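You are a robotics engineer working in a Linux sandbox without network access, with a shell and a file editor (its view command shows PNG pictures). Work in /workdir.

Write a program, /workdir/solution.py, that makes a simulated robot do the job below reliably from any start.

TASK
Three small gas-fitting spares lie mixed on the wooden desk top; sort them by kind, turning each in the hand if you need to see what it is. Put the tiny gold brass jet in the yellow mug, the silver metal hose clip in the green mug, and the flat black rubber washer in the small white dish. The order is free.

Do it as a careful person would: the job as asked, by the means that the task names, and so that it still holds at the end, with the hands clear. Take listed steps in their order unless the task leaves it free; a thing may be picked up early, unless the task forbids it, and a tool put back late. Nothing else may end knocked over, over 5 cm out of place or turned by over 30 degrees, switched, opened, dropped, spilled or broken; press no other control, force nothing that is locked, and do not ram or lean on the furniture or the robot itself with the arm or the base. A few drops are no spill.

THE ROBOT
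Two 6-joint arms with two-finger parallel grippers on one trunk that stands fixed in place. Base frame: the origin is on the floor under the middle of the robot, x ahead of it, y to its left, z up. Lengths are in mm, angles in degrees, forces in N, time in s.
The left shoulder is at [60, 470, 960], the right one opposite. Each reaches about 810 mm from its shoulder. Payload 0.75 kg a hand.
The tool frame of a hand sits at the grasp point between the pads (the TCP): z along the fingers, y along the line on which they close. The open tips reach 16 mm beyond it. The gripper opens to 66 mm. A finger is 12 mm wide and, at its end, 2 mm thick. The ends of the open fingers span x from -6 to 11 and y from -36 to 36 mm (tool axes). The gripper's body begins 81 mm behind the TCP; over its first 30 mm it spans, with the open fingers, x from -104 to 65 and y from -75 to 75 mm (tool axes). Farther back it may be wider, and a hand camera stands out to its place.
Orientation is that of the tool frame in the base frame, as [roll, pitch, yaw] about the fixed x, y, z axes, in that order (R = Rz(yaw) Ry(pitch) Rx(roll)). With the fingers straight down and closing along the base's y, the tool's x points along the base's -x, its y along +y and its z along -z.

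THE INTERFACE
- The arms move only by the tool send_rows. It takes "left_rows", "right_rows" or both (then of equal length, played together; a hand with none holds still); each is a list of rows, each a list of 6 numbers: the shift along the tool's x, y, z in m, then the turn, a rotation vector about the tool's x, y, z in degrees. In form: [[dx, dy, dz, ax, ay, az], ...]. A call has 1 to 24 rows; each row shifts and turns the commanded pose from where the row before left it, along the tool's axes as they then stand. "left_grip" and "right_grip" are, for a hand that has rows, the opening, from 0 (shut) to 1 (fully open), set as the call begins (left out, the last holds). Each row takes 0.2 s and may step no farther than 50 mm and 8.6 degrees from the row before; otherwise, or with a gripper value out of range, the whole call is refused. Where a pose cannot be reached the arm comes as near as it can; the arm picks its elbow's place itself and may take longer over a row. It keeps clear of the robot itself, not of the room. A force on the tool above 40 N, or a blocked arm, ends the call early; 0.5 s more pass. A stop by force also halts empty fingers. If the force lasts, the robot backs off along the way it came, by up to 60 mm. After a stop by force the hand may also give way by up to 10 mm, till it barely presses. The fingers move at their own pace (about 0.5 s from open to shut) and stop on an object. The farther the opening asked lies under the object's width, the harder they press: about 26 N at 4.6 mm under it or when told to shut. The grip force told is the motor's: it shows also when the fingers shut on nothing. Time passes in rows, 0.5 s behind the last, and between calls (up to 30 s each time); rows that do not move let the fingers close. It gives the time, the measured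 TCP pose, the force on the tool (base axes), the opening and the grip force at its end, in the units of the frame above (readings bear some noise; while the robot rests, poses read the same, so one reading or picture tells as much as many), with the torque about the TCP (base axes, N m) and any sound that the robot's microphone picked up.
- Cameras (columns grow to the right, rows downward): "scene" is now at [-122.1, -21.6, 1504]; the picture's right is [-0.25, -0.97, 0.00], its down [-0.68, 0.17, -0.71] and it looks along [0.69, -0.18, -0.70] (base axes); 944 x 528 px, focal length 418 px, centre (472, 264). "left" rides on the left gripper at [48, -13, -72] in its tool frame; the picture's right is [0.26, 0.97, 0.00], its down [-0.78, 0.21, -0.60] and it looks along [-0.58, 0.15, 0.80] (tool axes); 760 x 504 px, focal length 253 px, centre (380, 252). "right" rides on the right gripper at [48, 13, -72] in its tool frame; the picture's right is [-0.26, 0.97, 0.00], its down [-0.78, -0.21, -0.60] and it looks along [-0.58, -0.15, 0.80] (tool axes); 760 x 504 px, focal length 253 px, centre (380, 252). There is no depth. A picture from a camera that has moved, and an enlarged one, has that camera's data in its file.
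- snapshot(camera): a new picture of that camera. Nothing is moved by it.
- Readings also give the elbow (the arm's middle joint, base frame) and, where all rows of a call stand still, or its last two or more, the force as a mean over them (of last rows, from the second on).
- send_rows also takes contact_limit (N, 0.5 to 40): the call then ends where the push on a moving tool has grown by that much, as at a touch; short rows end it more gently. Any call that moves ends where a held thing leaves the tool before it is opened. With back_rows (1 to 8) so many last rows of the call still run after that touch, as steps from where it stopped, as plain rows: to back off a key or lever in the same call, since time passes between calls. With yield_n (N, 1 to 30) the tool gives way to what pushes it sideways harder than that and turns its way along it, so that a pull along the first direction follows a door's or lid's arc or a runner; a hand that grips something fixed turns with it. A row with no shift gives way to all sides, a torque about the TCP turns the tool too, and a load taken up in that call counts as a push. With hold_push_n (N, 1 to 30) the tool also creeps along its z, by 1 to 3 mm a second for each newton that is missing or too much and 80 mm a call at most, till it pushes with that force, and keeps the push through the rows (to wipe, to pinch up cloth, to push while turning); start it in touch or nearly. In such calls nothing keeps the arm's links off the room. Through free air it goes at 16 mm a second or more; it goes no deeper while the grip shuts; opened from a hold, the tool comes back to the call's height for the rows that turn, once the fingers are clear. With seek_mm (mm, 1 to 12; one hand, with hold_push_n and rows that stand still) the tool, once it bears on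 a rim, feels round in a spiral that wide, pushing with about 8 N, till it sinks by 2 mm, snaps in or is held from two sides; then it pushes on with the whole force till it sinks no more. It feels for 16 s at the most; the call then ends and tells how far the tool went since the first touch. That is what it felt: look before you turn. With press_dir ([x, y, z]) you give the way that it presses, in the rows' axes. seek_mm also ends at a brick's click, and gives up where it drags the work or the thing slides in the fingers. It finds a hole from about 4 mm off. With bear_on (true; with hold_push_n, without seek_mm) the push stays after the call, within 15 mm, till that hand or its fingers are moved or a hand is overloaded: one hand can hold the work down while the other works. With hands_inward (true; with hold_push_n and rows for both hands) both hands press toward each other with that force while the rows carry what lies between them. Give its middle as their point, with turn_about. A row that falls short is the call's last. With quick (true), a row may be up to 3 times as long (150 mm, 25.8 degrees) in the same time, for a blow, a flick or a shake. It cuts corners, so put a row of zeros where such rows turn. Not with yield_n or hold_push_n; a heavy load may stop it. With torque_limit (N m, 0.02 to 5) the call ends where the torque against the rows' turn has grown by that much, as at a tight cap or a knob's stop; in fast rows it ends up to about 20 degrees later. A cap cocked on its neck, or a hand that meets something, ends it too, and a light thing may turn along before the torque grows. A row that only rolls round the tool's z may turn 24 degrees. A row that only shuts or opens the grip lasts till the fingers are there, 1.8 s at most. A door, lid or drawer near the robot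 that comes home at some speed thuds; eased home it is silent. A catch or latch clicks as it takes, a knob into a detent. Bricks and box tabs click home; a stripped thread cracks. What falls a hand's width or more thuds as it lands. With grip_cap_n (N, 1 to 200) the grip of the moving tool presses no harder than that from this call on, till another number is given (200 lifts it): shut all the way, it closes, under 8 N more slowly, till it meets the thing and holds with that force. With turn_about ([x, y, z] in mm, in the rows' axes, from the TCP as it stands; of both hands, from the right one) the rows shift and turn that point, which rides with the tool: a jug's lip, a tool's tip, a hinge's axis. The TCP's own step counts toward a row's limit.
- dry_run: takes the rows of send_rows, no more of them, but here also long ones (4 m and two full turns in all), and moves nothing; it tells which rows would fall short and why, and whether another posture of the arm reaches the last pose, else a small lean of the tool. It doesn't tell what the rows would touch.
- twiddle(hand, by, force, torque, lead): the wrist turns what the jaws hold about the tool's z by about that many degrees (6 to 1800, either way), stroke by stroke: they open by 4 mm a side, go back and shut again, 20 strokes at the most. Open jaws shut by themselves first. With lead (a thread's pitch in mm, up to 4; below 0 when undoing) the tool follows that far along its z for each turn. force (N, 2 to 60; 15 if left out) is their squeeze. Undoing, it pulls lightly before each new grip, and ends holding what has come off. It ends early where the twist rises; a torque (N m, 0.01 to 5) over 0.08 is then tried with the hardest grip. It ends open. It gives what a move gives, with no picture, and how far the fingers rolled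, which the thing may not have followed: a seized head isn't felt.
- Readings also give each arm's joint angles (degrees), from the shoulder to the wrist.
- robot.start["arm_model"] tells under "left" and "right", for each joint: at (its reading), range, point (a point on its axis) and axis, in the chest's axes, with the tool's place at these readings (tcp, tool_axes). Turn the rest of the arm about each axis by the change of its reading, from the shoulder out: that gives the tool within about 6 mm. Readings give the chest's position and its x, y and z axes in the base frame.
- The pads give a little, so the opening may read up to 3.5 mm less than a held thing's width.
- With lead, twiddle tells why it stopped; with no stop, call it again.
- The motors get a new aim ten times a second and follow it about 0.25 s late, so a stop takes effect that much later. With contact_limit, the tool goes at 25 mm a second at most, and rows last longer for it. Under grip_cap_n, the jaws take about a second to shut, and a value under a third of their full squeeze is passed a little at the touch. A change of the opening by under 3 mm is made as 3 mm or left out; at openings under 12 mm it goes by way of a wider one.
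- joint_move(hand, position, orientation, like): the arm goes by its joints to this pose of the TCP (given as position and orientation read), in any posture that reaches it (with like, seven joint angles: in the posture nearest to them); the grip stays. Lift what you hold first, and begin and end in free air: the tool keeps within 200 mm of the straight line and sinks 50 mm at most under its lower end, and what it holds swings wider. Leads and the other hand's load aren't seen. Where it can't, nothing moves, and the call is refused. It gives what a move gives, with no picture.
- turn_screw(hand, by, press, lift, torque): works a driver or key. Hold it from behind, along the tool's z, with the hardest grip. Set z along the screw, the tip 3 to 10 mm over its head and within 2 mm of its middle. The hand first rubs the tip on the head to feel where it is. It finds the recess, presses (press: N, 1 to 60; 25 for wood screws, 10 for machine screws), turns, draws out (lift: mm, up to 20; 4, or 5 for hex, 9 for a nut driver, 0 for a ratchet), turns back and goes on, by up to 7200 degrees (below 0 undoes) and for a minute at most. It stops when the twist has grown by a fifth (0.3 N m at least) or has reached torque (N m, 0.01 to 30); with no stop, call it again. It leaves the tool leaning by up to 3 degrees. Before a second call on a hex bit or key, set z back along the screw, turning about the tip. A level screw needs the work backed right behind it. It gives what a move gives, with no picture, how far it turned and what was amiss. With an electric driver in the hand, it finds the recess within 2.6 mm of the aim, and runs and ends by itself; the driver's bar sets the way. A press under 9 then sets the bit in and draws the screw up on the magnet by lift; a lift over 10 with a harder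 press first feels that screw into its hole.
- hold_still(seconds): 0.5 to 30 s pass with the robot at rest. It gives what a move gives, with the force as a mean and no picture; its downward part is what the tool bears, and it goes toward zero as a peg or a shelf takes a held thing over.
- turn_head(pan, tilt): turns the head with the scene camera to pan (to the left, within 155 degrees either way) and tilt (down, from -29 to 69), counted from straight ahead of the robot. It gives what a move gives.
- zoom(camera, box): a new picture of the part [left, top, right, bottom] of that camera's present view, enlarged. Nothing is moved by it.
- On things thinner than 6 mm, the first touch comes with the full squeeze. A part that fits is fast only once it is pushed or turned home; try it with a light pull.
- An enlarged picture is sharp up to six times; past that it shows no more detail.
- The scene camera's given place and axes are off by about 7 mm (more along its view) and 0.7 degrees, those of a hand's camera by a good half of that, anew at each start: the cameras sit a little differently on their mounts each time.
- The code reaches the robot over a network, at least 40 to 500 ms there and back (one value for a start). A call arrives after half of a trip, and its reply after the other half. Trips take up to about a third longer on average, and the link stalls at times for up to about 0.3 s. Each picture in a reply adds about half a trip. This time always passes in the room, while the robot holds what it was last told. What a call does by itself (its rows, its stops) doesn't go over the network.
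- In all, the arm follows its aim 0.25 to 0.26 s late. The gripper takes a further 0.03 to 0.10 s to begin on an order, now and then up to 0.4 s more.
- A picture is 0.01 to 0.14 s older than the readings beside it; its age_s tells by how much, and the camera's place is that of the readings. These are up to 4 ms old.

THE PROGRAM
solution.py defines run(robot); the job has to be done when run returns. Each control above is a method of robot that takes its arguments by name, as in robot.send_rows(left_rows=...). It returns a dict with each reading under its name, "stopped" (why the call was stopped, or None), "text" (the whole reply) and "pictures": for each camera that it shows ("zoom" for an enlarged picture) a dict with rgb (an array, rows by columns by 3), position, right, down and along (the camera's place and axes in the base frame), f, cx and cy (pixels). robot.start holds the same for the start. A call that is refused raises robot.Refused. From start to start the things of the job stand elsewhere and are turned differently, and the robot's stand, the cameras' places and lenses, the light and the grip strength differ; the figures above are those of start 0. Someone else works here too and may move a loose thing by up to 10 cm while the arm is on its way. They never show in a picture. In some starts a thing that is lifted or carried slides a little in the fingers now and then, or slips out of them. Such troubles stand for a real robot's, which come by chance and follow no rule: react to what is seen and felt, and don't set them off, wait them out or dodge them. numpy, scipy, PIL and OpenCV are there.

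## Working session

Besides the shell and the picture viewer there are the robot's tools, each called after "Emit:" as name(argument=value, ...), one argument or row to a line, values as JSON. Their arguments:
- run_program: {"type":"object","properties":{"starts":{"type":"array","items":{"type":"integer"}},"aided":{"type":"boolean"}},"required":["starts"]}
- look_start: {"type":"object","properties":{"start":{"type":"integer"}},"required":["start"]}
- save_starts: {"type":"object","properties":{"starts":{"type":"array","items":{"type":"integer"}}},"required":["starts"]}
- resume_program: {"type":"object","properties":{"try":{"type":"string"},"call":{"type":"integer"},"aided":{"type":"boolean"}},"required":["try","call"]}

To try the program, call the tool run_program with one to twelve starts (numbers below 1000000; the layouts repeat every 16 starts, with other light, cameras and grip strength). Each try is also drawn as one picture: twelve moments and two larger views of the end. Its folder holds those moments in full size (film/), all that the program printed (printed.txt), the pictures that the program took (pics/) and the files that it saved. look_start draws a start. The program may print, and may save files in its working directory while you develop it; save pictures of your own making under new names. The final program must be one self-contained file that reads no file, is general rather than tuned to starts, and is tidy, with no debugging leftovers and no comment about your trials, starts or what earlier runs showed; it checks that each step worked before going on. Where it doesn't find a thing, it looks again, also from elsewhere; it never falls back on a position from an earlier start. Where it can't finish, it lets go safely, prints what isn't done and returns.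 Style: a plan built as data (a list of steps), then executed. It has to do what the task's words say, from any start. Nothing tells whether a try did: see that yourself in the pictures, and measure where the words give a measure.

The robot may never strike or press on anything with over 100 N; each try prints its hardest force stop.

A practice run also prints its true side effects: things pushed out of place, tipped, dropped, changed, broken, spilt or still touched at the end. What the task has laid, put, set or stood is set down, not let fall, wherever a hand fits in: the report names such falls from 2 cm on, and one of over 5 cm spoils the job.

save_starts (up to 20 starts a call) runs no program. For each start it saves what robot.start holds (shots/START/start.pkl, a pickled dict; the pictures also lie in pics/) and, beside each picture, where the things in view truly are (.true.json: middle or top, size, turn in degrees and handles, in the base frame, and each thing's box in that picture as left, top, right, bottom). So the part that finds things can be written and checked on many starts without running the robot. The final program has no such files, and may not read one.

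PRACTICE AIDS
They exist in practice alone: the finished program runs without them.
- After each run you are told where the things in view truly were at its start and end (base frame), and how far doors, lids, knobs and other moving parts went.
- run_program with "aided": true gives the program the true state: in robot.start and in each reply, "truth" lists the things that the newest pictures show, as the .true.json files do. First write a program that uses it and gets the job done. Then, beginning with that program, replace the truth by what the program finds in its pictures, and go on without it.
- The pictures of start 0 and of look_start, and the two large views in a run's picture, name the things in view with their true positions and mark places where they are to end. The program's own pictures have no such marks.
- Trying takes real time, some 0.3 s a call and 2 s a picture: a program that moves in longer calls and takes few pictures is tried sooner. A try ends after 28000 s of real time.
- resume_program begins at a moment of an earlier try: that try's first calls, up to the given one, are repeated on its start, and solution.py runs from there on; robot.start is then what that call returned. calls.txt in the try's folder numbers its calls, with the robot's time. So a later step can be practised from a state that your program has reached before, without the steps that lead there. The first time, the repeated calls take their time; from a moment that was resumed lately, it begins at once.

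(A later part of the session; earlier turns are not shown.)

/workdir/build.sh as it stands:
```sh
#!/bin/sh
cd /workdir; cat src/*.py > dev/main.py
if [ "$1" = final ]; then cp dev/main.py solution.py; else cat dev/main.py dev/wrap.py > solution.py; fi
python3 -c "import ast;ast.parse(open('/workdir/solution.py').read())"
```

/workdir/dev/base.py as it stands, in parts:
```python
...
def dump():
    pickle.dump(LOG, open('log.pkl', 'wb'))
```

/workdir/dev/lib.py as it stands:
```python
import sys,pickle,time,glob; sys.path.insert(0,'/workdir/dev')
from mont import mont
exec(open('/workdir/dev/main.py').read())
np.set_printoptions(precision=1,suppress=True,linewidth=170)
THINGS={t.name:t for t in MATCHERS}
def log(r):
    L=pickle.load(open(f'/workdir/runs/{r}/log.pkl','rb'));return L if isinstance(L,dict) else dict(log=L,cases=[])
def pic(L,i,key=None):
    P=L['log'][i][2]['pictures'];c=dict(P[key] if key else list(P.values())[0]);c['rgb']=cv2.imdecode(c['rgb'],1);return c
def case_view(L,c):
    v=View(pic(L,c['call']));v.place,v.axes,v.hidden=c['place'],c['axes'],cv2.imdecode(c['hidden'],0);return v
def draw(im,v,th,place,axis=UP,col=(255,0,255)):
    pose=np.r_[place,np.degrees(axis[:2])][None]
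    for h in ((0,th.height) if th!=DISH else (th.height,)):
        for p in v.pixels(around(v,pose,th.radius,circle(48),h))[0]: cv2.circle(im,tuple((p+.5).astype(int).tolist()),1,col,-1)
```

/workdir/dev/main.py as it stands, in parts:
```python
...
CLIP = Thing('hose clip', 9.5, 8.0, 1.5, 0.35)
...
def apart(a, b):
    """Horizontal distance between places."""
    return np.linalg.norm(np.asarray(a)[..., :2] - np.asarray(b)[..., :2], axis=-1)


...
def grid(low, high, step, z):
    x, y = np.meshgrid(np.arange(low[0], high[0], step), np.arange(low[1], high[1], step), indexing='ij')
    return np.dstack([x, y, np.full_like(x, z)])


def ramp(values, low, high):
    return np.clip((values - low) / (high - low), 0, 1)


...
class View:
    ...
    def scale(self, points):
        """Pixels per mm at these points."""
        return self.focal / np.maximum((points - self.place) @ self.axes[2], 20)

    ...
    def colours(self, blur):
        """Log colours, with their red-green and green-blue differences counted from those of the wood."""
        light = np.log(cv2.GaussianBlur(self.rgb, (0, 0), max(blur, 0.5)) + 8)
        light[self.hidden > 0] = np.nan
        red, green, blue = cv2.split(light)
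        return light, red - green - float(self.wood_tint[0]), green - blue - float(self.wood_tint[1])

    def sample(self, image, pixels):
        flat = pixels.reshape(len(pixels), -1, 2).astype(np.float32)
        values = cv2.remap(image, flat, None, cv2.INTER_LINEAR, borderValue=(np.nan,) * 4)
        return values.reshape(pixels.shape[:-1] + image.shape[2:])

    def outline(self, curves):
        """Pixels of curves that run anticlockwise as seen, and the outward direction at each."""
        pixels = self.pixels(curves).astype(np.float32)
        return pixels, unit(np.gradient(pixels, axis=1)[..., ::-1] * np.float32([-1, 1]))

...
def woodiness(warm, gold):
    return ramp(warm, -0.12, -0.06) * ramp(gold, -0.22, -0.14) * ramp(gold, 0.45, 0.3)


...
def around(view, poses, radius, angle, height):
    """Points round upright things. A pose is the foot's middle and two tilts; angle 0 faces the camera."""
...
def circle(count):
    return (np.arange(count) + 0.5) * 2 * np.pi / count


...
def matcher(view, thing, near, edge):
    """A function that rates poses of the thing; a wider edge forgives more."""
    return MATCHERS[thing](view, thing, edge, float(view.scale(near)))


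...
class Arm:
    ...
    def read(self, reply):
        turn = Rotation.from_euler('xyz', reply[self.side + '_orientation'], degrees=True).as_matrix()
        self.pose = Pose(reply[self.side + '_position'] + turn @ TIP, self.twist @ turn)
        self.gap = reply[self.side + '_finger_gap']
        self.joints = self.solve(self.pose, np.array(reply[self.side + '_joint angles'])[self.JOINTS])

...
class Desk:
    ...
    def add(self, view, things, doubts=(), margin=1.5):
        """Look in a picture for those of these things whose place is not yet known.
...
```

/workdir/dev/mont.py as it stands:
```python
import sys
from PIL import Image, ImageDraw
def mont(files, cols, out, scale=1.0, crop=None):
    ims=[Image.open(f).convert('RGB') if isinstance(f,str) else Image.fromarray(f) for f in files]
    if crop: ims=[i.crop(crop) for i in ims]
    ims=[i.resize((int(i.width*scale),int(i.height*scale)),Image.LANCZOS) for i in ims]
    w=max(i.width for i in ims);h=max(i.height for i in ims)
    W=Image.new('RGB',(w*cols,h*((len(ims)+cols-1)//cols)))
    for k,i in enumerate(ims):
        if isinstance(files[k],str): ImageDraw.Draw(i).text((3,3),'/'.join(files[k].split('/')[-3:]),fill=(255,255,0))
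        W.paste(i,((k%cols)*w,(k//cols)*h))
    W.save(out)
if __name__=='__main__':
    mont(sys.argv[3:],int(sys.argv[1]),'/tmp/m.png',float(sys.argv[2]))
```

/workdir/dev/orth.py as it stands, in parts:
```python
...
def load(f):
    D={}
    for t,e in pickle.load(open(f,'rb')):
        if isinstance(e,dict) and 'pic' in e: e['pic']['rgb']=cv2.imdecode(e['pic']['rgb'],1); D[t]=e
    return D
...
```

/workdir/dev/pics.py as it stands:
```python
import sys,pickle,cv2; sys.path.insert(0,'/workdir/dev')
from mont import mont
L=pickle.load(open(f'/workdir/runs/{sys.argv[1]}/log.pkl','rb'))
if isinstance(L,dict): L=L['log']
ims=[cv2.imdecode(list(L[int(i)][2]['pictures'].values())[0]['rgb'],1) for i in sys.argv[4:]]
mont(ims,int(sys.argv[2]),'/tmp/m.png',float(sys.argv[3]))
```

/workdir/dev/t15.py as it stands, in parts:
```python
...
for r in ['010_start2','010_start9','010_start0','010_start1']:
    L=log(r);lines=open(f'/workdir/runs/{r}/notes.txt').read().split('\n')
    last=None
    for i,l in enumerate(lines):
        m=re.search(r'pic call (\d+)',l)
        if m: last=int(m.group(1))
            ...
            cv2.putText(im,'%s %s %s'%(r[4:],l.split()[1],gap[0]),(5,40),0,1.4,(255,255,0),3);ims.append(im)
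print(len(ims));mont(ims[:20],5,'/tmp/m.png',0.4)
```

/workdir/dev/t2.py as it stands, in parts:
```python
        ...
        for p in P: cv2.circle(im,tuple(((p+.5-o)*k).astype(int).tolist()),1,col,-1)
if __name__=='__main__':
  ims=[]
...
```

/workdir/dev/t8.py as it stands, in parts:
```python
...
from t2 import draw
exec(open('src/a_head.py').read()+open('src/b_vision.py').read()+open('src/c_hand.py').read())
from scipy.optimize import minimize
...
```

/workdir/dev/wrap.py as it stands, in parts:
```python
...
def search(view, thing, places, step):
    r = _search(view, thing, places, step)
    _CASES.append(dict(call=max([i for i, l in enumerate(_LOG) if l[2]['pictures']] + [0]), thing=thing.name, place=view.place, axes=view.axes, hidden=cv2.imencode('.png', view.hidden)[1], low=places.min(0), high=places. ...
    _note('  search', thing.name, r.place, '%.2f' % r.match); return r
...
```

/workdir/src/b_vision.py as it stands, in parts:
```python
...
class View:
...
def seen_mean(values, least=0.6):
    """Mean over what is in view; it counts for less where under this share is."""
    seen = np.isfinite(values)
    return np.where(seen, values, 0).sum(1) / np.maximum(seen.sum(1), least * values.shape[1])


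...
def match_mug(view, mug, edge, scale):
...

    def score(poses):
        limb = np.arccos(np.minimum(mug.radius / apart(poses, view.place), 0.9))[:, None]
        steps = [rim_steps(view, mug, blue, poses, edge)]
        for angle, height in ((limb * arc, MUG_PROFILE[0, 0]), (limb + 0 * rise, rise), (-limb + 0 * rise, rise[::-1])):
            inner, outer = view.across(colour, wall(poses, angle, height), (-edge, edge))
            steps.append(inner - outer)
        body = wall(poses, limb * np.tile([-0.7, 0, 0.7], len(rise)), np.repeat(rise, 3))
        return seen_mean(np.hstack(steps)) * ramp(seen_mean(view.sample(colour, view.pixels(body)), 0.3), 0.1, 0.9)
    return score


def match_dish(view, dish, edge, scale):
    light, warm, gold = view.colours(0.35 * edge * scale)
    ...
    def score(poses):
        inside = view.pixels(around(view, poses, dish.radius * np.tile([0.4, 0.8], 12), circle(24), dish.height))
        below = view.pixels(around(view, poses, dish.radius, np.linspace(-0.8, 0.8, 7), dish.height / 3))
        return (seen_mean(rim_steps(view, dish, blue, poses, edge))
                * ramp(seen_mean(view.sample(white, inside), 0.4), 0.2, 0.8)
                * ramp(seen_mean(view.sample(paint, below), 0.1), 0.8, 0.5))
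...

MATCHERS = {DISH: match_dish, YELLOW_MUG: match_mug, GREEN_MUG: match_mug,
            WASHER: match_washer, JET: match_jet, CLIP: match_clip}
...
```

Emit:
run_program(
  starts=[0,2],
)

```text
start 0: the program ran to its end; ended at 379 s after 214 calls; force stops 0; side effects: none; picture: runs/011_start0/film.png
truly, at the start (base frame, mm): brass jet middle [421.0, -99.0, 806.0], turned 18.0 degrees; mug middle [608.0, -40.0, 847.0], turned 0.0 degrees; hose clip middle [421.0, -176.0, 804.0], turned 116.0 degrees; mug middle [568.0, -158.0, 847.0], turned 91.0 degrees; gas washer middle [418.0, 3.0, 801.0], turned 108.0 degrees; small dish middle [518.0, 68.0, 818.0], turned 84.0 degrees; calculator equals key middle [518.0, 201.0, 825.0], slid to -0.0 (shut 0.0, open 3.0); calculator zero key middle [516.0, 230.0, 825.0], slid to -0.0 (shut 0.0, open 3.0); calculator plus key middle [549.0, 175.0, 825.0], slid to -0.0 (shut 0.0, open 3.0); calculator clear key middle [514.0, 259.0, 825.0], slid to -0.0 (shut 0.0, open 3.0); calculator nine key middle [547.0, 204.0, 825.0], slid to -0.0 (shut 0.0, open 3.0); gas receipt middle [530.0, -300.0, 800.0], its own corners [[469.0, -360.0, 800.0], [567.0, -378.0, 800.0], [591.0, -240.0, 800.0], [493.0, -222.0, 800.0]], 100% lying open; calculator eight key middle [545.0, 232.0, 825.0], slid to -0.0 (shut 0.0, open 3.0); calculator minus key middle [578.0, 177.0, 825.0], slid to -0.0 (shut 0.0, open 3.0); calculator seven key middle [543.0, 261.0, 825.0], slid to -0.0 (shut 0.0, open 3.0); calculator six key middle [576.0, 206.0, 825.0], slid to -0.0 (shut 0.0, open 3.0)
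truly, at the end (base frame, mm): brass jet middle [421.0, -99.0, 806.0], turned 18.0 degrees; mug middle [608.0, -40.0, 847.0], turned 0.0 degrees; hose clip middle [421.0, -176.0, 804.0], turned 116.0 degrees; mug middle [568.0, -158.0, 847.0], turned 91.0 degrees; gas washer middle [426.0, -10.0, 801.0], turned 118.0 degrees; small dish middle [518.0, 68.0, 818.0], turned 84.0 degrees; calculator plus key middle [549.0, 175.0, 825.0], slid to -0.0 (shut 0.0, open 3.0); calculator equals key middle [518.0, 201.0, 825.0], slid to -0.0 (shut 0.0, open 3.0); calculator minus key middle [578.0, 177.0, 825.0], slid to -0.0 (shut 0.0, open 3.0); calculator nine key middle [547.0, 204.0, 825.0], slid to -0.0 (shut 0.0, open 3.0); calculator zero key middle [516.0, 230.0, 825.0], slid to -0.0 (shut 0.0, open 3.0); calculator times key middle [606.0, 179.0, 825.0], slid to -0.0 (shut 0.0, open 3.0); calculator six key middle [576.0, 206.0, 825.0], slid to -0.0 (shut 0.0, open 3.0); calculator eight key middle [545.0, 232.0, 825.0], slid to -0.0 (shut 0.0, open 3.0); calculator three key middle [604.0, 208.0, 825.0], slid to -0.0 (shut 0.0, open 3.0); calculator clear key middle [514.0, 259.0, 825.0], slid to -0.0 (shut 0.0, open 3.0)
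truly, parts that move: calculator equals key slides from 0 (shut) to 3 (open) mm: -0 at the start, -0 to -0 on the way, -0 at the end; calculator zero key slides from 0 (shut) to 3 (open) mm: -0 at the start, -0 to -0 on the way, -0 at the end; calculator plus key slides from 0 (shut) to 3 (open) mm: -0 at the start, -0 to -0 on the way, -0 at the end; calculator clear key slides from 0 (shut) to 3 (open) mm: -0 at the start, -0 to -0 on the way, -0 at the end; calculator nine key slides from 0 (shut) to 3 (open) mm: -0 at the start, -0 to -0 on the way, -0 at the end; calculator eight key slides from 0 (shut) to 3 (open) mm: -0 at the start, -0 to -0 on the way, -0 at the end; calculator minus key slides from 0 (shut) to 3 (open) mm: -0 at the start, -0 to -0 on the way, -0 at the end; calculator seven key slides from 0 (shut) to 3 (open) mm: -0 at the start, -0 to -0 on the way, -0 at the end
calls 214 pics 71 cpu 13

start 2: the program ran to its end; ended at 273 s after 174 calls; force stops 0; side effects: none; picture: runs/011_start2/film.png
truly, at the start (base frame, mm): brass jet middle [421.0, -126.0, 806.0], turned 81.0 degrees; mug middle [608.0, -40.0, 847.0], turned 0.0 degrees; hose clip middle [416.0, -221.0, 804.0], turned -66.0 degrees; mug middle [598.0, -150.0, 847.0], turned 0.0 degrees; gas washer middle [426.0, 140.0, 801.0], turned -4.0 degrees; small dish middle [471.0, 59.0, 818.0], turned 161.0 degrees; calculator equals key middle [518.0, 202.0, 825.0], slid to -0.0 (shut 0.0, open 3.0); calculator zero key middle [516.0, 231.0, 825.0], slid to -0.0 (shut 0.0, open 3.0); calculator plus key middle [549.0, 175.0, 825.0], slid to -0.0 (shut 0.0, open 3.0); calculator clear key middle [514.0, 259.0, 825.0], slid to -0.0 (shut 0.0,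 open 3.0); calculator nine key middle [547.0, 204.0, 825.0], slid to -0.0 (shut 0.0, open 3.0); calculator eight key middle [545.0, 233.0, 825.0], slid to -0.0 (shut 0.0, open 3.0); calculator minus key middle [578.0, 177.0, 825.0], slid to -0.0 (shut 0.0, open 3.0); calculator seven key middle [543.0, 261.0, 825.0], slid to -0.0 (shut 0.0, open 3.0); calculator six key middle [575.0, 206.0, 825.0], slid to -0.0 (shut 0.0, open 3.0); calculator five key middle [573.0, 235.0, 825.0], slid to -0.0 (shut 0.0, open 3.0)
truly, at the end (base frame, mm): brass jet middle [421.0, -126.0, 806.0], turned 81.0 degrees; mug middle [608.0, -40.0, 847.0], turned 0.0 degrees; hose clip middle [416.0, -221.0, 804.0], turned -66.0 degrees; mug middle [598.0, -150.0, 847.0], turned 0.0 degrees; gas washer middle [434.0, 136.0, 801.0], turned -2.0 degrees; small dish middle [497.0, 7.0, 818.0], turned 163.0 degrees; calculator equals key middle [518.0, 202.0, 825.0], slid to -0.0 (shut 0.0, open 3.0); calculator plus key middle [549.0, 175.0, 825.0], slid to -0.0 (shut 0.0, open 3.0); calculator zero key middle [516.0, 231.0, 825.0], slid to -0.0 (shut 0.0, open 3.0); calculator nine key middle [547.0, 204.0, 825.0], slid to -0.0 (shut 0.0, open 3.0); calculator eight key middle [545.0, 233.0, 825.0], slid to -0.0 (shut 0.0, open 3.0); calculator clear key middle [514.0, 259.0, 825.0], slid to -0.0 (shut 0.0, open 3.0); calculator minus key middle [578.0, 177.0, 825.0], slid to -0.0 (shut 0.0, open 3.0); calculator six key middle [575.0, 206.0, 825.0], slid to -0.0 (shut 0.0, open 3.0); calculator seven key middle [543.0, 261.0, 825.0], slid to -0.0 (shut 0.0, open 3.0); calculator five key middle [573.0, 235.0, 825.0], slid to -0.0 (shut 0.0, open 3.0)
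truly, parts that move: calculator equals key slides from 0 (shut) to 3 (open) mm: -0 at the start, -0 to -0 on the way, -0 at the end; calculator zero key slides from 0 (shut) to 3 (open) mm: -0 at the start, -0 to -0 on the way, -0 at the end; calculator plus key slides from 0 (shut) to 3 (open) mm: -0 at the start, -0 to -0 on the way, -0 at the end; calculator clear key slides from 0 (shut) to 3 (open) mm: -0 at the start, -0 to -0 on the way, -0 at the end; calculator nine key slides from 0 (shut) to 3 (open) mm: -0 at the start, -0 to -0 on the way, -0 at the end; calculator eight key slides from 0 (shut) to 3 (open) mm: -0 at the start, -0 to -0 on the way, -0 at the end; calculator minus key slides from 0 (shut) to 3 (open) mm: -0 at the start, -0 to -0 on the way, -0 at the end; calculator seven key slides from 0 (shut) to 3 (open) mm: -0 at the start, -0 to -0 on the way, -0 at the end
2 it slipped out of the fingers
calls 174 pics 63 cpu 13
```

```bash
cd /workdir/dev && cat > t17.py <<'E'
from lib import *
import re
ims=[]
for r in sys.argv[1:]:
    L=log(r);lines=open(f'/workdir/runs/{r}/notes.txt').read().split('\n')
    for i,l in enumerate(lines):
        if l.startswith(('TRIAL','HOLD')):
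            c=pic(L,int(re.search(r'pic call (\d+)',lines[i+1]).group(1)));im=c['rgb']
            g=cv2.GaussianBlur(im[...,0].astype(np.float32),(0,0),1.5)
            H,W=g.shape;thr=np.sqrt(np.percentile(g,5)*np.percentile(g,90))
            n,lab,st,cen=cv2.connectedComponentsWithStats((g>thr).astype(np.uint8))
            ok=[j for j in range(1,n) if 1500<st[j,4]<20000 and st[j,1]>0 and st[j,0]>0 and st[j,1]+st[j,3]<H]
            j=min(ok,key=lambda j:np.linalg.norm(cen[j]-[W/2,H/2])) if ok else 0
            if l.startswith('TRIAL'): print('\n',r,l,end=': ');c0=cen[j]
            print('%.1f,%.1f,a%d'%(*((cen[j]-c0)/17.),st[j,4]/100),end=' ')
            if l.startswith(('TRIAL','HOLD 0','HOLD 3','HOLD 7')):
                im=np.clip(255*(im/255.)**0.6,0,255).astype(np.uint8);cv2.putText(im,l,(5,50),0,1.8,(255,255,0),4);ims.append(im)
        if '!!' in l: print(l,end='')
mont(ims,8,'/tmp/m.png',0.25)
E
python3 t17.py 011_start0 011_start2; grep -A12 "TRIAL 2" ../runs/011_start2/notes.txt | cut -c1-150
```

```text
 011_start0 TRIAL 0 200 19.5: 0.0,0.0,a91 -0.4,0.1,a101 -0.4,0.1,a102 -0.4,0.1,a101 -0.4,0.1,a102 -0.4,0.1,a101 -0.4,0.1,a102 -0.4,0.1,a101 -0.4,0.1,a102 
 011_start0 TRIAL 1 200 20.0: 0.0,0.0,a87 0.3,0.0,a96 0.3,0.0,a96 0.3,0.0,a95 0.3,0.0,a96 0.3,0.0,a95 0.3,0.0,a96 0.3,0.0,a95 -0.3,1.6,a90 
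 011_start0 TRIAL 2 8 21.0: 0.0,0.0,a109 -0.6,-0.6,a96 -0.7,-0.6,a98 -0.6,-0.6,a97 -0.6,-0.6,a98 -0.6,-0.6,a97 -0.6,-0.6,a98 -0.5,-0.6,a98 -0.6,-0.6,a98 
 011_start0 TRIAL 3 8 19.8: 0.0,0.0,a89 0.7,-0.1,a96 0.7,-0.1,a97 0.7,-0.1,a96 0.7,-0.1,a98 0.7,-0.1,a96 0.7,-0.1,a98 0.7,-0.1,a96 0.7,-0.1,a97 
 011_start2 TRIAL 0 200 20.2: 0.0,0.0,a101 0.0,-0.0,a102 0.0,-0.0,a103 0.0,-0.0,a102 0.0,-0.0,a103 0.0,-0.0,a102 0.0,-0.0,a103 0.0,-0.0,a102 0.0,-0.0,a103 
 011_start2 TRIAL 1 200 19.2: 0.0,0.0,a94 -0.1,0.1,a101 -0.1,0.1,a102 -0.1,0.0,a101 -0.1,0.1,a102 -0.1,0.0,a101 -0.1,0.1,a102 -0.1,0.0,a101 -0.1,0.1,a102 
 011_start2 TRIAL 2 8 35.8: 0.0,0.0,a125 -0.5,10.3,a1965 !! it slipped out of the fingers
 011_start2 TRIAL 3 8 19.9: 0.0,0.0,a123 0.0,-0.6,a100 0.0,-0.6,a100 0.0,-0.6,a100 0.0,-0.6,a101 0.0,-0.6,a100 0.0,-0.6,a101 0.0,-0.6,a100 0.0,-0.6,a101 TRIAL 2 8 35.8
  [pic call 123 zoom]
  move#124 l to [432.5 144.  813.4] d [ 0.  0. 14.] off [-0.7  0.6 -1.2] rot [0.1 0.2 0.1] gap 5.4 F [ 0.6 -0.5 -7.7] lag [-0.14 -2.59 -0.62  0.04  0.
HOLD 0 5.4
  [pic call 125 zoom]
!! it slipped out of the fingers
  move#127 l to [444.5 144.9 937. ] d [  0.    0.  116.8] off [ 0.  1. -2.] rot [0.2 0.1 0.1] gap 0.0 F [-1.8  0.8 -8.8] lag [-0.08 -2.67 -0.82  0.13 
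  move#128 l to [ 260.   338.4 1074.9] d [-184.6  192.4  139.9] off [-1.6  1.6  5.4] rot [-0.9 -1.2 -0.3] gap 0.0 F [10.5 -8.1  6.6] lag [-0.   -1.29 
  [pic call 129 zoom]
  search white dish [497.8  28.5 800. ] 0.96
  search yellow mug [589.6 -18.1 800. ] 0.87
  search green mug [ 579.6 -126.   800. ] 0.90
  search rubber washer [435.7 157.5 800. ] 0.96
```

View /tmp/m.png

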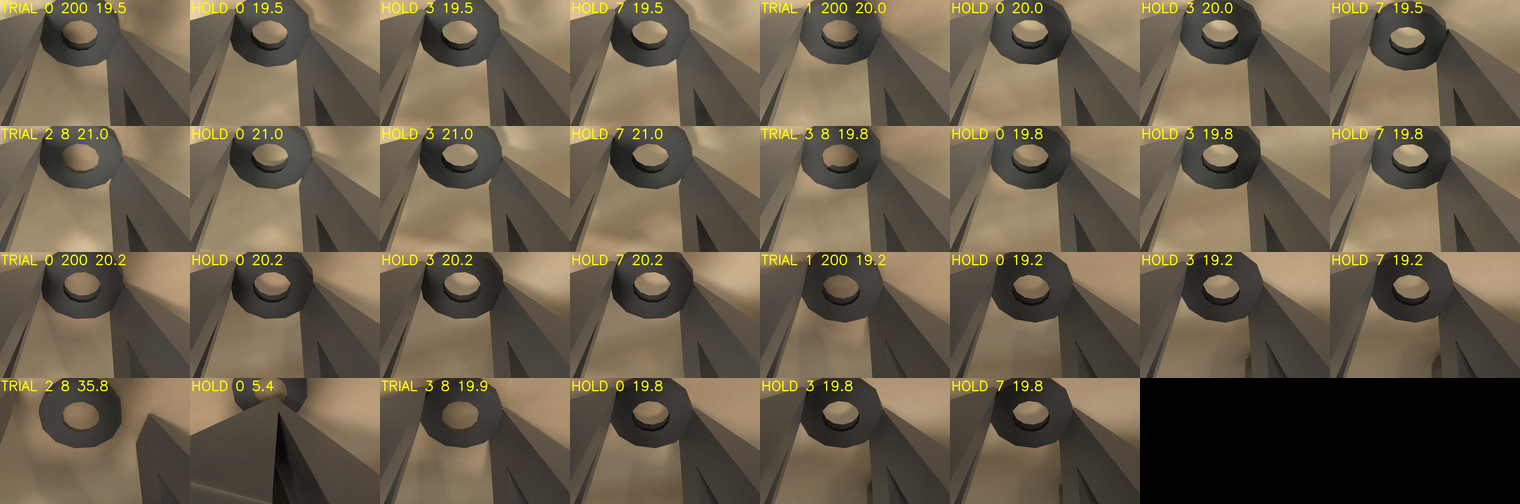

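```bash
cd /workdir && awk '/== approach hose/{p=1} /== free_hands|== inspect/{p=0} p' runs/010_start1/notes.txt | grep -v "lens" | sed 's/  */ /g; s/ rot .*//; s/ d \[[^]]*\]//' | head -95 | tr '\n' ';' | sed 's/;==/\n==/g; s/search hose clip/S/g'; grep GRASP runs/010_start1/notes.txt | sort | uniq -c
```

```text
== approach hose clip call 73 t 116.0; move#74 r to [456.1 -59.6 927. ] off [0.6 1.1 7. ]; [pic call 75 zoom]; S [487.5 -69.4 800. ] 0.83; [pic call 76 zoom]; S [476.4 -71.3 800. ] 0.82; move#77 r to [452.1 -64. 910. ] off [ 0.1 -0.1 -2.8]; [pic call 78 zoom]; S [477.2 -72.1 800. ] 0.76; twist [0. 0. 0.] point [477.2 -72.1 804. ]; move#79 r to [473.3 -71. 862. ] off [-0.5 -1.2 2.7]; [pic call 80 zoom]; S [479.7 -72.9 800. ] 0.74; twist [-0.6 -2.2 0.1] point [481.9 -73.5 804.2]; move#81 r to [478.9 -72.6 838.2] off [3.9 3.9 6. ]; move#82 r to [478.9 -72.6 838.2] off [-0.9 -0.2 -1.6]; [pic call 83 zoom]; S [482.3 -72.9 800.2] 0.62; twist [-0. -2.5 -0.2] point [482.5 -72.8 804.1]; move#84 r to [479.4 -71.9 818.1] off [-1. -1.5 1.5]; [pic call 85 zoom]; S [482.6 -72.7 800.1] 0.75; twist [ 0.1 -2.6 -0.4] point [482.4 -72.6 804.4]
== land hose clip call 85 t 134.1; move#86 r to [479.4 -71.7 810.4] off [2.7 1.4 2.5]; move#87 r to [479.4 -71.7 810.4] off [-0.6 -0.7 -2.9]; move#88 r to [479.4 -71.7 810.4] off [-0.9 -0.6 -1.5]; move#89 r to [479.4 -71.7 810.4] off [0. 0.8 0.9]; move#90 r to [479.4 -71.7 806.9] off [0.1 1.5 0.1]; move#91 r to [479.4 -71.7 803.4] off [0.1 1.7 0.6]; move#92 r to [479.4 -71.7 799.9] off [ 0.2 -0. 0.2]; move#93 r to [479.4 -71.7 796.4] off [0.2 0.1 3.3]; move#94 r to [479.4 -71.7 792.9] off [0.4 0.4 6.8]; TOUCH 799.6; [pic call 95 zoom]; S [475.2 -67.7 799.6] 0.46; move#96 r to [479.8 -71.2 805.6] off [-0.6 0.3 -2. ]; move#97 r to [472.1 -66.8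 804.6] off [ 0.4 0.2 -1.4]; move#98 r to [472.1 -66.8 801.1] off [-1. -0.3 -0.9]; move#99 r to [472.1 -66.8 797.6] off [-0.4 0.1 2.2]; move#100 r to [472.1 -66.8 794.1] off [-0. 0.4 5.4]; move#101 r to [472.1 -66.8 790.6] off [-0. 0.5 8.9]; TOUCH 799.5; [pic call 102 zoom]; S [482.9 -73.1 799.5] 0.52; move#103 r to [472.1 -66.3 805.5] off [-0.6 1.3 -1. ]; move#104 r to [479.9 -72.2 804.5] off [ 0.1 -0.3 -0.7]; move#105 r to [479.9 -72.2 801. ] off [-0.5 -1. -1.3]; move#106 r to [479.9 -72.2 797.5] off [-0.1 -0.7 2.1]; move#107 r to [479.9 -72.2 794. ] off [-0.1 -0.6 5.6]; move#108 r to [479.9 -72.2 790.5] off [ 0.5 -0.2 8.8]; TOUCH 799.3; [pic call 109 zoom]; S [475.7 -67.8 799.3] 0.44; move#110 r to [480.4 -72.4 805.3] off [-0.3 0.1 -1.8]; move#111 r to [472.6 -66.9 804.3] off [3.1 0.7 1.7]; move#112 r to [472.6 -66.9 804.3] off [-1.3 -1.8 -2.5]; move#113 r to [472.6 -66.9 804.3] off [-1.2 -0.3 0.1]; move#114 r to [472.6 -66.9 800.8] off [-1.4 -1. 1. ]; move#115 r to [472.6 -66.9 797.3] off [-0.2 -0.7 2.4]; move#116 r to [472.6 -66.9 793.8] off [0.7 0.9 5.9]; move#117 r to [472.6 -66.9 790.3] off [1.1 1.1 9.4]; TOUCH 799.7; [pic call 118 zoom]; S [484.1 -71.6 799.7] 0.44; move#119 r to [473.7 -65.8 805.7] off [-0.6 -0.7 -5.8]; move#120 r to [481. -70.7 804.7] off [-0.5 -0.1 1.5]; move#121 r to [481. -70.7 804.7] off [-0.8 0.2 2.1]; move#122 r to [481. -70.7 804.7] off [1.2 1. 1.4]; move#123 r to [481. -70.7 804.7] off [ 0.6 -0.4 -0.4]; move#124 r to [481. -70.7 801.2] off [-1. -1.3 -1.5]; move#125 r to [481. -70.7 797.7] off [-1.9 1.2 2. ]; move#126 r to [481. -70.7 794.2] off [0.2 3.8 5.3]; move#127 r to [481. -70.7 790.7] off [0.4 3.8 8.7]; TOUCH 799.4; [pic call 128 zoom]; S [475. -68.8 799.4] 0.29;!! SETBACK the hand camera does not show it
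== approach hose clip call 184 t 289.9; move#185 r to [456.1 -59.6 927. ] off [ 1.2 -0.8 -1.8]; [pic call 186 zoom]; S [487.5 -69.4 800. ] 0.83; [pic call 187 zoom]; S [476.8 -71.7 800. ] 0.84; move#188 r to [452.5 -64.3 910. ] off [ 0.3 -2.2 -1.2]; [pic call 189 zoom]; S [477.3 -71.9 800. ] 0.78; twist [0. 0. 0.] point [477.3 -71.9 804. ]; move#190 r to [473.4 -70.8 862. ] off [-0.4 -1.5 0.1]; [pic call 191 zoom]; S [479.9 -73.3 800. ] 0.69; twist [-1.1 -2.2 -0.2] point [482. -74.4 804.4]; move#192 r to [479. -73.5 838.4] off [-1.4 -0.2 -1.3]; [pic call 193 zoom]; S [482.2 -73.1 800.4] 0.60;      1   GRASP left swivel 0 lean 18 clear -4.2 handles [0, 174]
      1   GRASP left swivel 0 lean 9 clear 17.0 handles [0, 174]
      1   GRASP left swivel 0 lean 9 clear 46.6 handles [0, -18]
      1   GRASP left swivel 0 lean 9 clear 46.6 handles [0, 174]
      1   GRASP left swivel 0 lean 9 clear 47.1 handles [0, 174]
      1   GRASP left swivel 0 lean 9 clear 51.0 handles [0, 174]
      1   GRASP left swivel 0 lean 9 clear 51.4 handles [0, 174]
      5   GRASP right swivel -60 lean 24 clear 12.9 handles [0, 174]
      1   GRASP right swivel -60 lean 24 clear 15.2 handles [0, -18]
      1   GRASP right swivel -60 lean 24 clear 15.4 handles [0, -12]
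      1   GRASP right swivel -75 lean 9 clear 18.1 handles [0, 174]
```

```bash
cd /workdir/dev && cat > cs.py <<'E'
from lib import *
L=log(sys.argv[1]);ims=[]
for i in map(int,sys.argv[4:]):
    cs=[c for c in L['cases'] if c['call']==i];v=case_view(L,cs[-1]);im=np.clip(255*(v.rgb/255)**0.7,0,255).astype(np.uint8)
    cv2.drawContours(im,cv2.findContours(v.hidden,cv2.RETR_LIST,cv2.CHAIN_APPROX_NONE)[0],-1,(0,255,255),1)
    for c in cs:
        if c['found'] is not None: draw(im,v,THINGS[c['thing']],c['found'])
    cv2.putText(im,'%d %.2f'%(i,cs[-1]['match']),(5,30),0,1,(255,255,0),2);ims.append(im)
mont(ims,int(sys.argv[2]),'/tmp/m.png',float(sys.argv[3]))
E
python3 cs.py 010_start1 3 0.65 80 83 85 95 102 128
```

```text
(no output)
```

View /tmp/m.png

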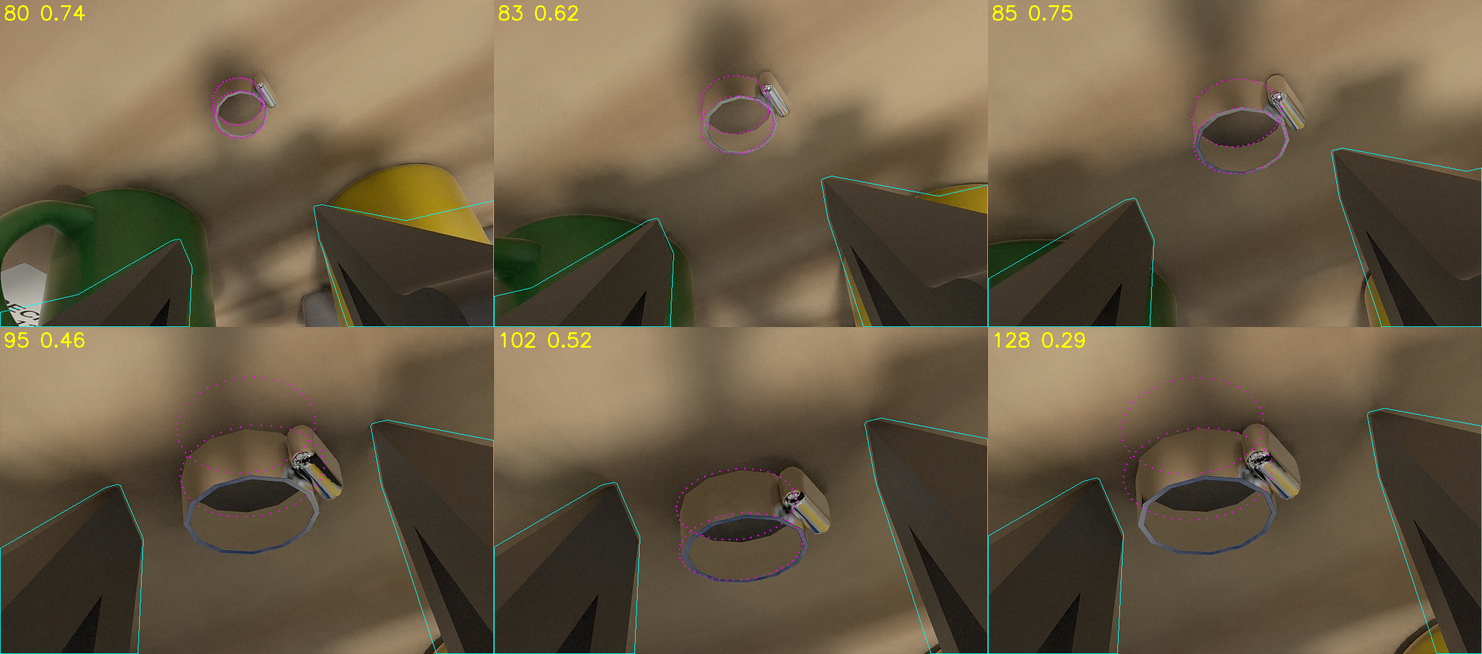

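```bash
cd /workdir/dev && cat > t18.py <<'E'
from lib import *
import warnings;warnings.simplefilter('ignore')
def parts(view,place):
    clip=CLIP;edge=1.5;scale=float(view.scale(place));poses=np.r_[place,0,0][None]
    light, warm, gold = view.colours(0.25 * scale)
    wood, red = woodiness(warm, gold), light[..., 0].copy()
    down, right = np.gradient(light * scale, axis=(0, 1))
    tensor = np.dstack([part.sum(-1) for part in (right ** 2 - down ** 2, 2 * right * down, right ** 2 + down ** 2)])
    tensor = cv2.GaussianBlur(tensor, (0, 0), max(0.4 * edge * scale, 0.4))
    grain = tensor[..., :2] / (tensor[..., 2:] + 0.07 ** 2);busy = np.linalg.norm(grain, axis=-1)
    def agreement(poses, angle, height):
        pixels, outward = view.outline(around(view, poses, clip.radius, angle, height))
        x, y = outward[..., 0], outward[..., 1]
        return (view.sample(grain, pixels) * np.stack([x * x - y * y, 2 * x * y], -1)).sum(-1)
    a,b=agreement(poses, circle(24), clip.height), agreement(poses, np.linspace(-1.2, 1.2, 9), 0)
    beyond = view.pixels(around(view, poses, 2 * clip.radius, circle(12), 3.0))
    print('top',np.nan_to_num(a[0]*10,nan=99).astype(int),'bot',np.nan_to_num(b[0]*10,nan=99).astype(int),'wood %.2f busy %.2f'%(np.nanmean(view.sample(wood,beyond)),np.nanmean(view.sample(busy,beyond))),'%.2f'%matcher(view,CLIP,place,1.5)(poses)[0])
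L=log('010_start1')
for i in (83,85,95,102,128):
    c=[c for c in L['cases'] if c['call']==i][-1];v=case_view(L,c)
    s=search(v,CLIP,grid([480,-75],[485,-70],1.5,c['found'][2]).reshape(-1,3),1.5);print(i,s.place,'%.2f'%s.match);parts(v,s.place)
    if i in(95,128):parts(v,c['found'])
E
python3 t18.py
```

```text
83 [482.3 -72.9 800.2] 0.62
top [9 8 8 8 7 7 6 6 7 8 9 9 9 9 9 8 8 8 6 5 9 7 9 7] bot [ 0 -4  4  3  4  3  0  2  5] wood 1.00 busy 0.37 0.62
85 [482.7 -72.7 800.1] 0.75
top [9 9 9 8 8 6 9 8 8 8 9 9 8 9 9 9 9 8 9 7 9 8 9 8] bot [0 0 2 4 0 5 6 6 8] wood 1.00 busy 0.34 0.75
95 [486.1 -74.6 799.5] 0.27
top [ 9  7 -1  5  3  4  7  6  6  7  7  7  7  7  8  8  7  7  2  6  3  0  8  8] bot [ 1 -4 -3  6 -3  4  5  4  6] wood 1.00 busy 0.50 0.28
top [ 8  8  9  8  9  8  5 -7  3  9  9  9  9  9  3 -7 -7 -3  5  4  7 -4  7  8] bot [ 0  2  7  4 -5  1  5  8  7] wood 1.00 busy 0.36 0.44
102 [483.3 -73.1 799.3] 0.59
top [9 9 8 8 8 7 8 8 8 9 9 9 9 9 9 9 9 7 8 5 4 4 9 9] bot [-3 -1  8  9  9  9  9  8  7] wood 0.91 busy 0.44 0.60
128 [484.4 -75.3 799.4] 0.26
top [ 9  7  7  4 99 99 99 99  5  5  7  8  9  9  8  9  7  7  3  5 -6  4  9  8] bot [ 0 -4  0  5  7  7  7  3  7] wood 1.00 busy 0.54 0.27
top [ 9  8  8  5  7 99 99 99 -8  6  9  9  9  9  9  1 -4 -2 -3 -4 -1  0  9  8] bot [ 0  3  7  1 -2  0  7  5  2] wood 1.00 busy 0.47 0.25
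```

```bash
cd /workdir/dev && cat > h1.py <<'E'
# harness: re-run logged searches with the present matchers
from lib import *
import warnings;warnings.simplefilter('ignore')
from multiprocessing import Pool
NAMES={'hose clip':'hose clip','brass jet':'brass jet','rubber washer':'gas washer'}
def job(a):
    r,name=a;L=log(r);out=[];seen=set();th=THINGS[name];T={}
    truth=[]
    for n,k,rep in L['log']:
        T=dict(T);T.update({t['name']:np.array(t['centre'],float) for t in rep.get('truth',[])});truth.append(T)
    for c in L['cases']:
        if c['thing']!=name: continue
        n,k,rep=L['log'][c['call']];t=truth[c['call']].get(NAMES[name])
        vis=any(x['name']==NAMES[name] for x in rep.get('truth',[])) and t[2]<809
        key=(k['camera'],n,str(k.get('box')) if k['camera']=='scene' else 0,tuple((c['place']//6).astype(int)),tuple((c['low'][:2]//40).astype(int)),vis)
        if key in seen: continue
        seen.add(key);v=case_view(L,c);P=grid(c['low'],c['high']+.1,c['step'],c['low'][2]).reshape(-1,3)
        s=search(v,th,P,c['step']);f=None
        if s.place is None: continue
        ok=vis and apart(s.place,t)<30
        if ok:
            Q=P[apart(P,s.place)>(20 if len(P)>2000 else 5)]
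            f=search(v,th,Q,c['step']) if len(Q) else None
            if f and apart(f.place,s.place)<3: f=None
        else: f=s
        out.append((r,c['call'],k['camera'][0]+n[0],len(P)>2000,float(v.scale(s.place)),s.match if ok else None,vis,f.match if f else 0,f.place if f else None,c['match'],apart(s.place,c['found'])))
    return out
if __name__=='__main__':
    name=sys.argv[1];R=sum(Pool(2).map(job,[(r,name) for r in sys.argv[2:]]),[])
    pickle.dump(R,open('/tmp/h1.pkl','wb'))
    for lab,sel in (('head',lambda x:x[2][0]=='s'),('hand wide',lambda x:x[2][0]!='s' and x[2][1]=='s'),('hand first',lambda x:x[2][0]!='s' and x[2][1]=='z' and x[3]),('hand track',lambda x:x[2][0]!='s' and x[2][1]=='z' and not x[3])):
        X=[x for x in R if sel(x)];T=sorted([x for x in X if x[5]],key=lambda x:x[5]);F=sorted(X,key=lambda x:-x[7])
        if not X: continue
        print(lab,len(X),'true n',len(T),'med %.2f'%np.median([x[5] for x in T]),'low:',['%s#%d %.2f'%(x[0][1:].replace('_start','s'),x[1],x[5]) for x in T[:4]])
        print('    false:',['%s#%d %.2f%s %s'%(x[0][1:].replace('_start','s'),x[1],x[7],'/%.2f'%x[5] if x[5] else '',x[8][:2].astype(int)) for x in F[:5] if x[7]>0])
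        print('    missed',[(x[0],x[1]) for x in X if x[6] and not x[5] and lab!='head'][:6],'changed',[(x[0][1:].replace('_start','s'),x[1],round(float(x[10]),1)) for x in T if x[10]>1.5][:10])
E
cd .. && python3 - <<'E'
s=open('src/b_vision.py').read()
a=s.index("    def score(poses):\n        edges = np.hstack");b=s.index("MATCHERS =")
s=s[:a]+'''    def score(poses):
        rim, foot = agreement(poses, circle(24), clip.height), agreement(poses, np.linspace(-1.2, 1.2, 9), 0)
        ring = 0.8 * seen_mean(np.minimum(rim, 3 * rim - 0.4), 0.85) + 0.2 * seen_mean(foot)
        beyond = view.pixels(around(view, poses, 2.2 * clip.radius, circle(12), 3.0))
        within = view.pixels(around(view, poses, 7.5, circle(12), clip.height))
        shade = seen_mean(view.sample(red, beyond), 0.01) - seen_mean(view.sample(red, within), 0.01)
        alone = ramp(seen_mean(view.sample(plain_wood, beyond), 0.3), 0.1, 0.5)
        return ring * alone * ramp(shade, 1.15, 0.85)
    return score


'''+s[b:]
s=s.replace("    wood, red = woodiness(warm, gold), light[..., 0].copy()\n    down, right","    down, right")
s=s.replace("    busy = np.linalg.norm(grain, axis=-1)\n","    plain_wood, red = woodiness(warm, gold) * ramp(np.linalg.norm(grain, axis=-1), 0.8, 0.4), light[..., 0].copy()\n")
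open('src/b_vision.py','w').write(s)
E
./build.sh; cd dev; time python3 h1.py "hose clip" 009_start{2,9} 010_start{0,1,2,9}
```

```text
head 29 true n 13 med 0.72 low: ['10s9#7 0.65', '10s9#56 0.65', '09s9#7 0.66', '10s0#156 0.67']
    false: ['10s1#7 0.68/0.81 [469 113]', '10s0#190 0.68 [487  -3]', '10s0#7 0.64/0.75 [416   3]', '10s9#7 0.63/0.65 [493  10]', '10s2#7 0.61/0.72 [427 161]']
    missed [] changed []
hand wide 8 true n 2 med 0.55 low: ['09s9#259 0.53', '09s9#89 0.58']
    false: ['09s2#114 0.44 [589 150]', '09s2#139 0.34 [589 151]', '09s2#112 0.33 [676 -83]', '09s2#160 0.31 [380  49]', '09s2#110 0.29 [381  46]']
    missed [('009_start2', 110), ('009_start2', 112), ('009_start2', 114), ('009_start2', 135), ('009_start2', 139), ('009_start2', 160)] changed []
hand first 15 true n 12 med 0.76 low: ['09s9#93 0.08', '09s9#308 0.08', '09s9#263 0.09', '09s9#45 0.13']
    false: ['10s0#82 0.21/0.81 [ 370 -217]', '09s2#93 0.11/0.22 [ 384 -200]', '10s0#157 0.11/0.81 [ 486 -235]', '09s2#118 0.09 [582 155]', '10s1#187 0.09/0.85 [530 -63]']
    missed [('009_start2', 118), ('009_start2', 168), ('009_start2', 222)] changed [('09s9', 93, 62.4), ('09s9', 308, 59.6), ('09s9', 263, 58.6), ('09s9', 45, 59.2)]
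hand track 37 true n 37 med 0.80 low: ['10s1#302 0.73', '10s1#83 0.74', '10s1#191 0.74', '10s1#193 0.74']
    false: []
    missed [] changed [('10s0', 90, 1.9), ('10s2', 103, 2.3), ('10s1', 128, 10.2), ('10s1', 95, 10.1), ('10s0', 97, 1.7), ('10s2', 117, 3.2), ('10s2', 125, 5.1)]
real	0m20.405s
user	0m37.395s
sys	0m1.404s
```

```bash
cd /workdir/dev && cat > t19.py <<'E'
from lib import *
import warnings;warnings.simplefilter('ignore')
R=pickle.load(open('/tmp/h1.pkl','rb'));Ls={}
def st(v,place):
    poses=np.r_[place,0,0][None];red=v.colours(0.25*float(v.scale(place)))[0][...,0].copy()
    b=np.nanmean(v.sample(red,v.pixels(around(v,poses,21,circle(12),3.))))
    w=b-v.sample(red,v.pixels(around(v,poses,np.tile([4.5,8.],12),circle(24),6.)))[0]
    return '%.2f/%.2f'%(np.nanmean(w),np.nanmean(ramp(w,.9,1.2)))
A=[];B=[]
for x in R:
    L=Ls.setdefault(x[0],log(x[0])) if x[0] not in Ls else Ls[x[0]]
    c=[c for c in L['cases'] if c['call']==x[1] and c['thing']=='hose clip'][0];v=case_view(L,c)
    if x[7]>0.5: A.append(st(v,x[8]))
    if x[5] and x[5]>.5 and x[10]<1.5: B.append(st(v,c['found']))
print('washer',A);print('clip',sorted(B)[-14:])
E
python3 t19.py
```

```text
washer ['1.03/0.61', '1.05/0.61', '1.01/0.60', '1.07/0.65', '1.07/0.62']
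clip ['0.55/0.06', '0.60/0.00', '0.61/0.03', '0.62/0.17', '0.63/0.15', '0.66/0.17', '0.66/0.21', '0.72/0.41', '0.73/0.18', '0.73/0.26', '0.74/0.28', '0.78/0.20', '0.86/0.34', '1.06/0.58']
```

```bash
cd /workdir && python3 - <<'E'
s=open('src/b_vision.py').read()
a=s.index("        within = view.pixels(around(view, poses, 7.5");b=s.index("    return score\n\n\nMATCHERS")
s=s[:a]+"        return ring * ramp(seen_mean(view.sample(plain_wood, beyond), 0.3), 0.1, 0.5)\n"+s[b:]
s=s.replace("plain_wood, red = woodiness(warm, gold) * ramp(np.linalg.norm(grain, axis=-1), 0.8, 0.4), light[..., 0].copy()","plain_wood = woodiness(warm, gold) * ramp(np.linalg.norm(grain, axis=-1), 0.8, 0.4)")
open('src/b_vision.py','w').write(s)
E
./build.sh; cd dev; python3 h1.py "rubber washer" 009_start{2,9} 010_start{0,1,2,9};python3 h1.py "brass jet" 010_start{0,1,2,9}; python3 ../dev/pics.py 010_start9 3 0.6 35 40 48
```

```text
head 40 true n 22 med 0.95 low: ['10s1#134 0.94', '10s0#9 0.95', '10s0#126 0.95', '10s1#9 0.95']
    false: ['09s9#85 0.24 [ 741 -165]', '09s9#86 0.23/0.96 [ 741 -165]', '09s2#107 0.20 [ 729 -141]', '09s2#106 0.20 [ 729 -141]', '09s9#7 0.20/0.96 [ 741 -165]']
    missed [] changed []
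hand wide 8 true n 1 med 0.17 low: ['09s9#89 0.17']
    false: ['09s2#112 0.37 [ 752 -379]', '09s2#114 0.34 [315 125]', '09s2#139 0.30 [315 125]', '09s9#259 0.07 [364  23]', '09s2#135 0.07 [367  43]']
    missed [('009_start2', 110), ('009_start2', 112), ('009_start2', 114), ('009_start2', 135), ('009_start2', 139), ('009_start2', 160)] changed [('09s9', 89, 173.2)]
hand first 28 true n 20 med 0.93 low: ['10s0#127 0.92', '10s0#10 0.93', '10s0#240 0.93', '10s1#244 0.93']
    false: ['09s2#93 0.28 [ 417 -221]', '09s9#93 0.25 [ 494 -166]', '09s9#45 0.25 [ 495 -166]', '09s9#263 0.25 [ 494 -167]', '09s9#308 0.21 [ 495 -167]']
    missed [('009_start2', 93), ('009_start2', 118), ('009_start2', 168), ('009_start2', 222), ('009_start9', 45), ('009_start9', 93)] changed []
hand track 100 true n 99 med 0.94 low: ['09s9#113 0.64', '09s2#27 0.90', '10s0#25 0.90', '10s1#144 0.91']
    false: ['09s2#47 0.16/0.95 [463 -24]', '10s1#262 0.01/0.94 [437  97]']
    missed [('010_start0', 200)] changed []
head 13 true n 9 med 0.72 low: ['10s1#37 0.70', '10s9#99 0.71', '10s9#7 0.71', '10s9#133 0.72']
    false: ['10s1#7 0.32/0.72 [600 181]', '10s1#73 0.30 [600 181]', '10s9#7 0.28/0.71 [605 184]', '10s9#171 0.27 [605 184]', '10s2#97 0.24 [566 206]']
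    missed [] changed []
hand first 5 true n 5 med 0.68 low: ['10s9#134 0.67', '10s9#100 0.67', '10s0#37 0.68', '10s1#38 0.70']
    false: []
    missed [] changed []
hand track 25 true n 25 med 0.77 low: ['10s9#136 0.67', '10s9#138 0.69', '10s0#39 0.69', '10s9#102 0.69']
    false: []
    missed [] changed []
```

View /tmp/m.png

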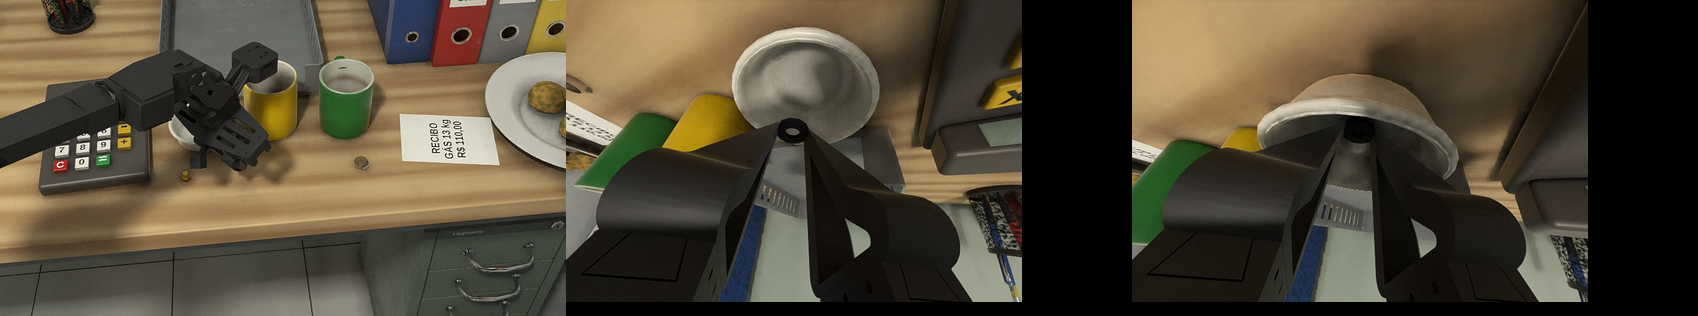

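```bash
cd /workdir/dev && cat > mv.py <<'E'
from lib import *
import re
for r in sys.argv[1:]:
    L=log(r)['log'];last={};steps=[(int(l.split('call')[1].split()[0]),' '.join(l.split()[1:4])) for l in open(f'/workdir/runs/{r}/notes.txt') if l.startswith('==')]
    st=lambda i:([s for c,s in steps if c<i] or ['-'])[-1]
    for i,(n,k,rep) in enumerate(L):
        for t in rep.get('truth',[]):
            nm=t['name'];c=np.array(t['centre'],float)
            if nm not in('mug','small dish','gas washer','brass jet','hose clip'):continue
            if nm=='mug': nm+=str(min((j for j in(0,1)),key=lambda j:apart(last['mug%d'%j][1],c) if 'mug%d'%j in last else 100+j))
            if nm in last and apart(last[nm][1],c)>(15 if nm[0] in 'ms' else 25) and abs(c[2]-last[nm][1][2])<1.5 and (nm[0] in 'ms' or c[2]<807) and i-last[nm][0]<9: print(r,nm,last[nm][1][:2],'->',c[:2],'calls',last[nm][0],i,st(last[nm][0]),'|',st(i))
            last[nm]=(i,c)
E
python3 mv.py 007_start2 008_start{2,9} 009_start{2,9} 010_start{0,1,2,9}; grep -B6 -A1 "does not show" ../runs/010_start0/notes.txt | cut -c1-130; python3 cs.py 010_start0 3 0.6 196 198 200
```

```text
009_start2 small dish [471.  59.] -> [461.   1.] calls 11 12 approach rubber washer | approach rubber washer
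010_start0 gas washer [489.  -5.] -> [474. -90.] calls 198 199 approach rubber washer | approach rubber washer
  search rubber washer [487.8 -12.2 800. ] 0.95
  twist [-1.5 -2.3 -1.4] point [489.9 -13.8 801.9]
  move#199 r to [489.1 -14.7 838.4] d [  8.2  -1.9 -20.4] off [-0.7 -0.4 -1.3] rot [-0.2 -0.1 -0.2] gap 37.0 F [-14.9 -13.8   2.7]
  [pic call 200 zoom]
  lens [-7.4  1.7  7.8] 0.60
  search rubber washer [476.1 -27.6 800.4] 0.00
!! SETBACK the hand camera does not show it
== inspect - - call 200 t 378.4
```

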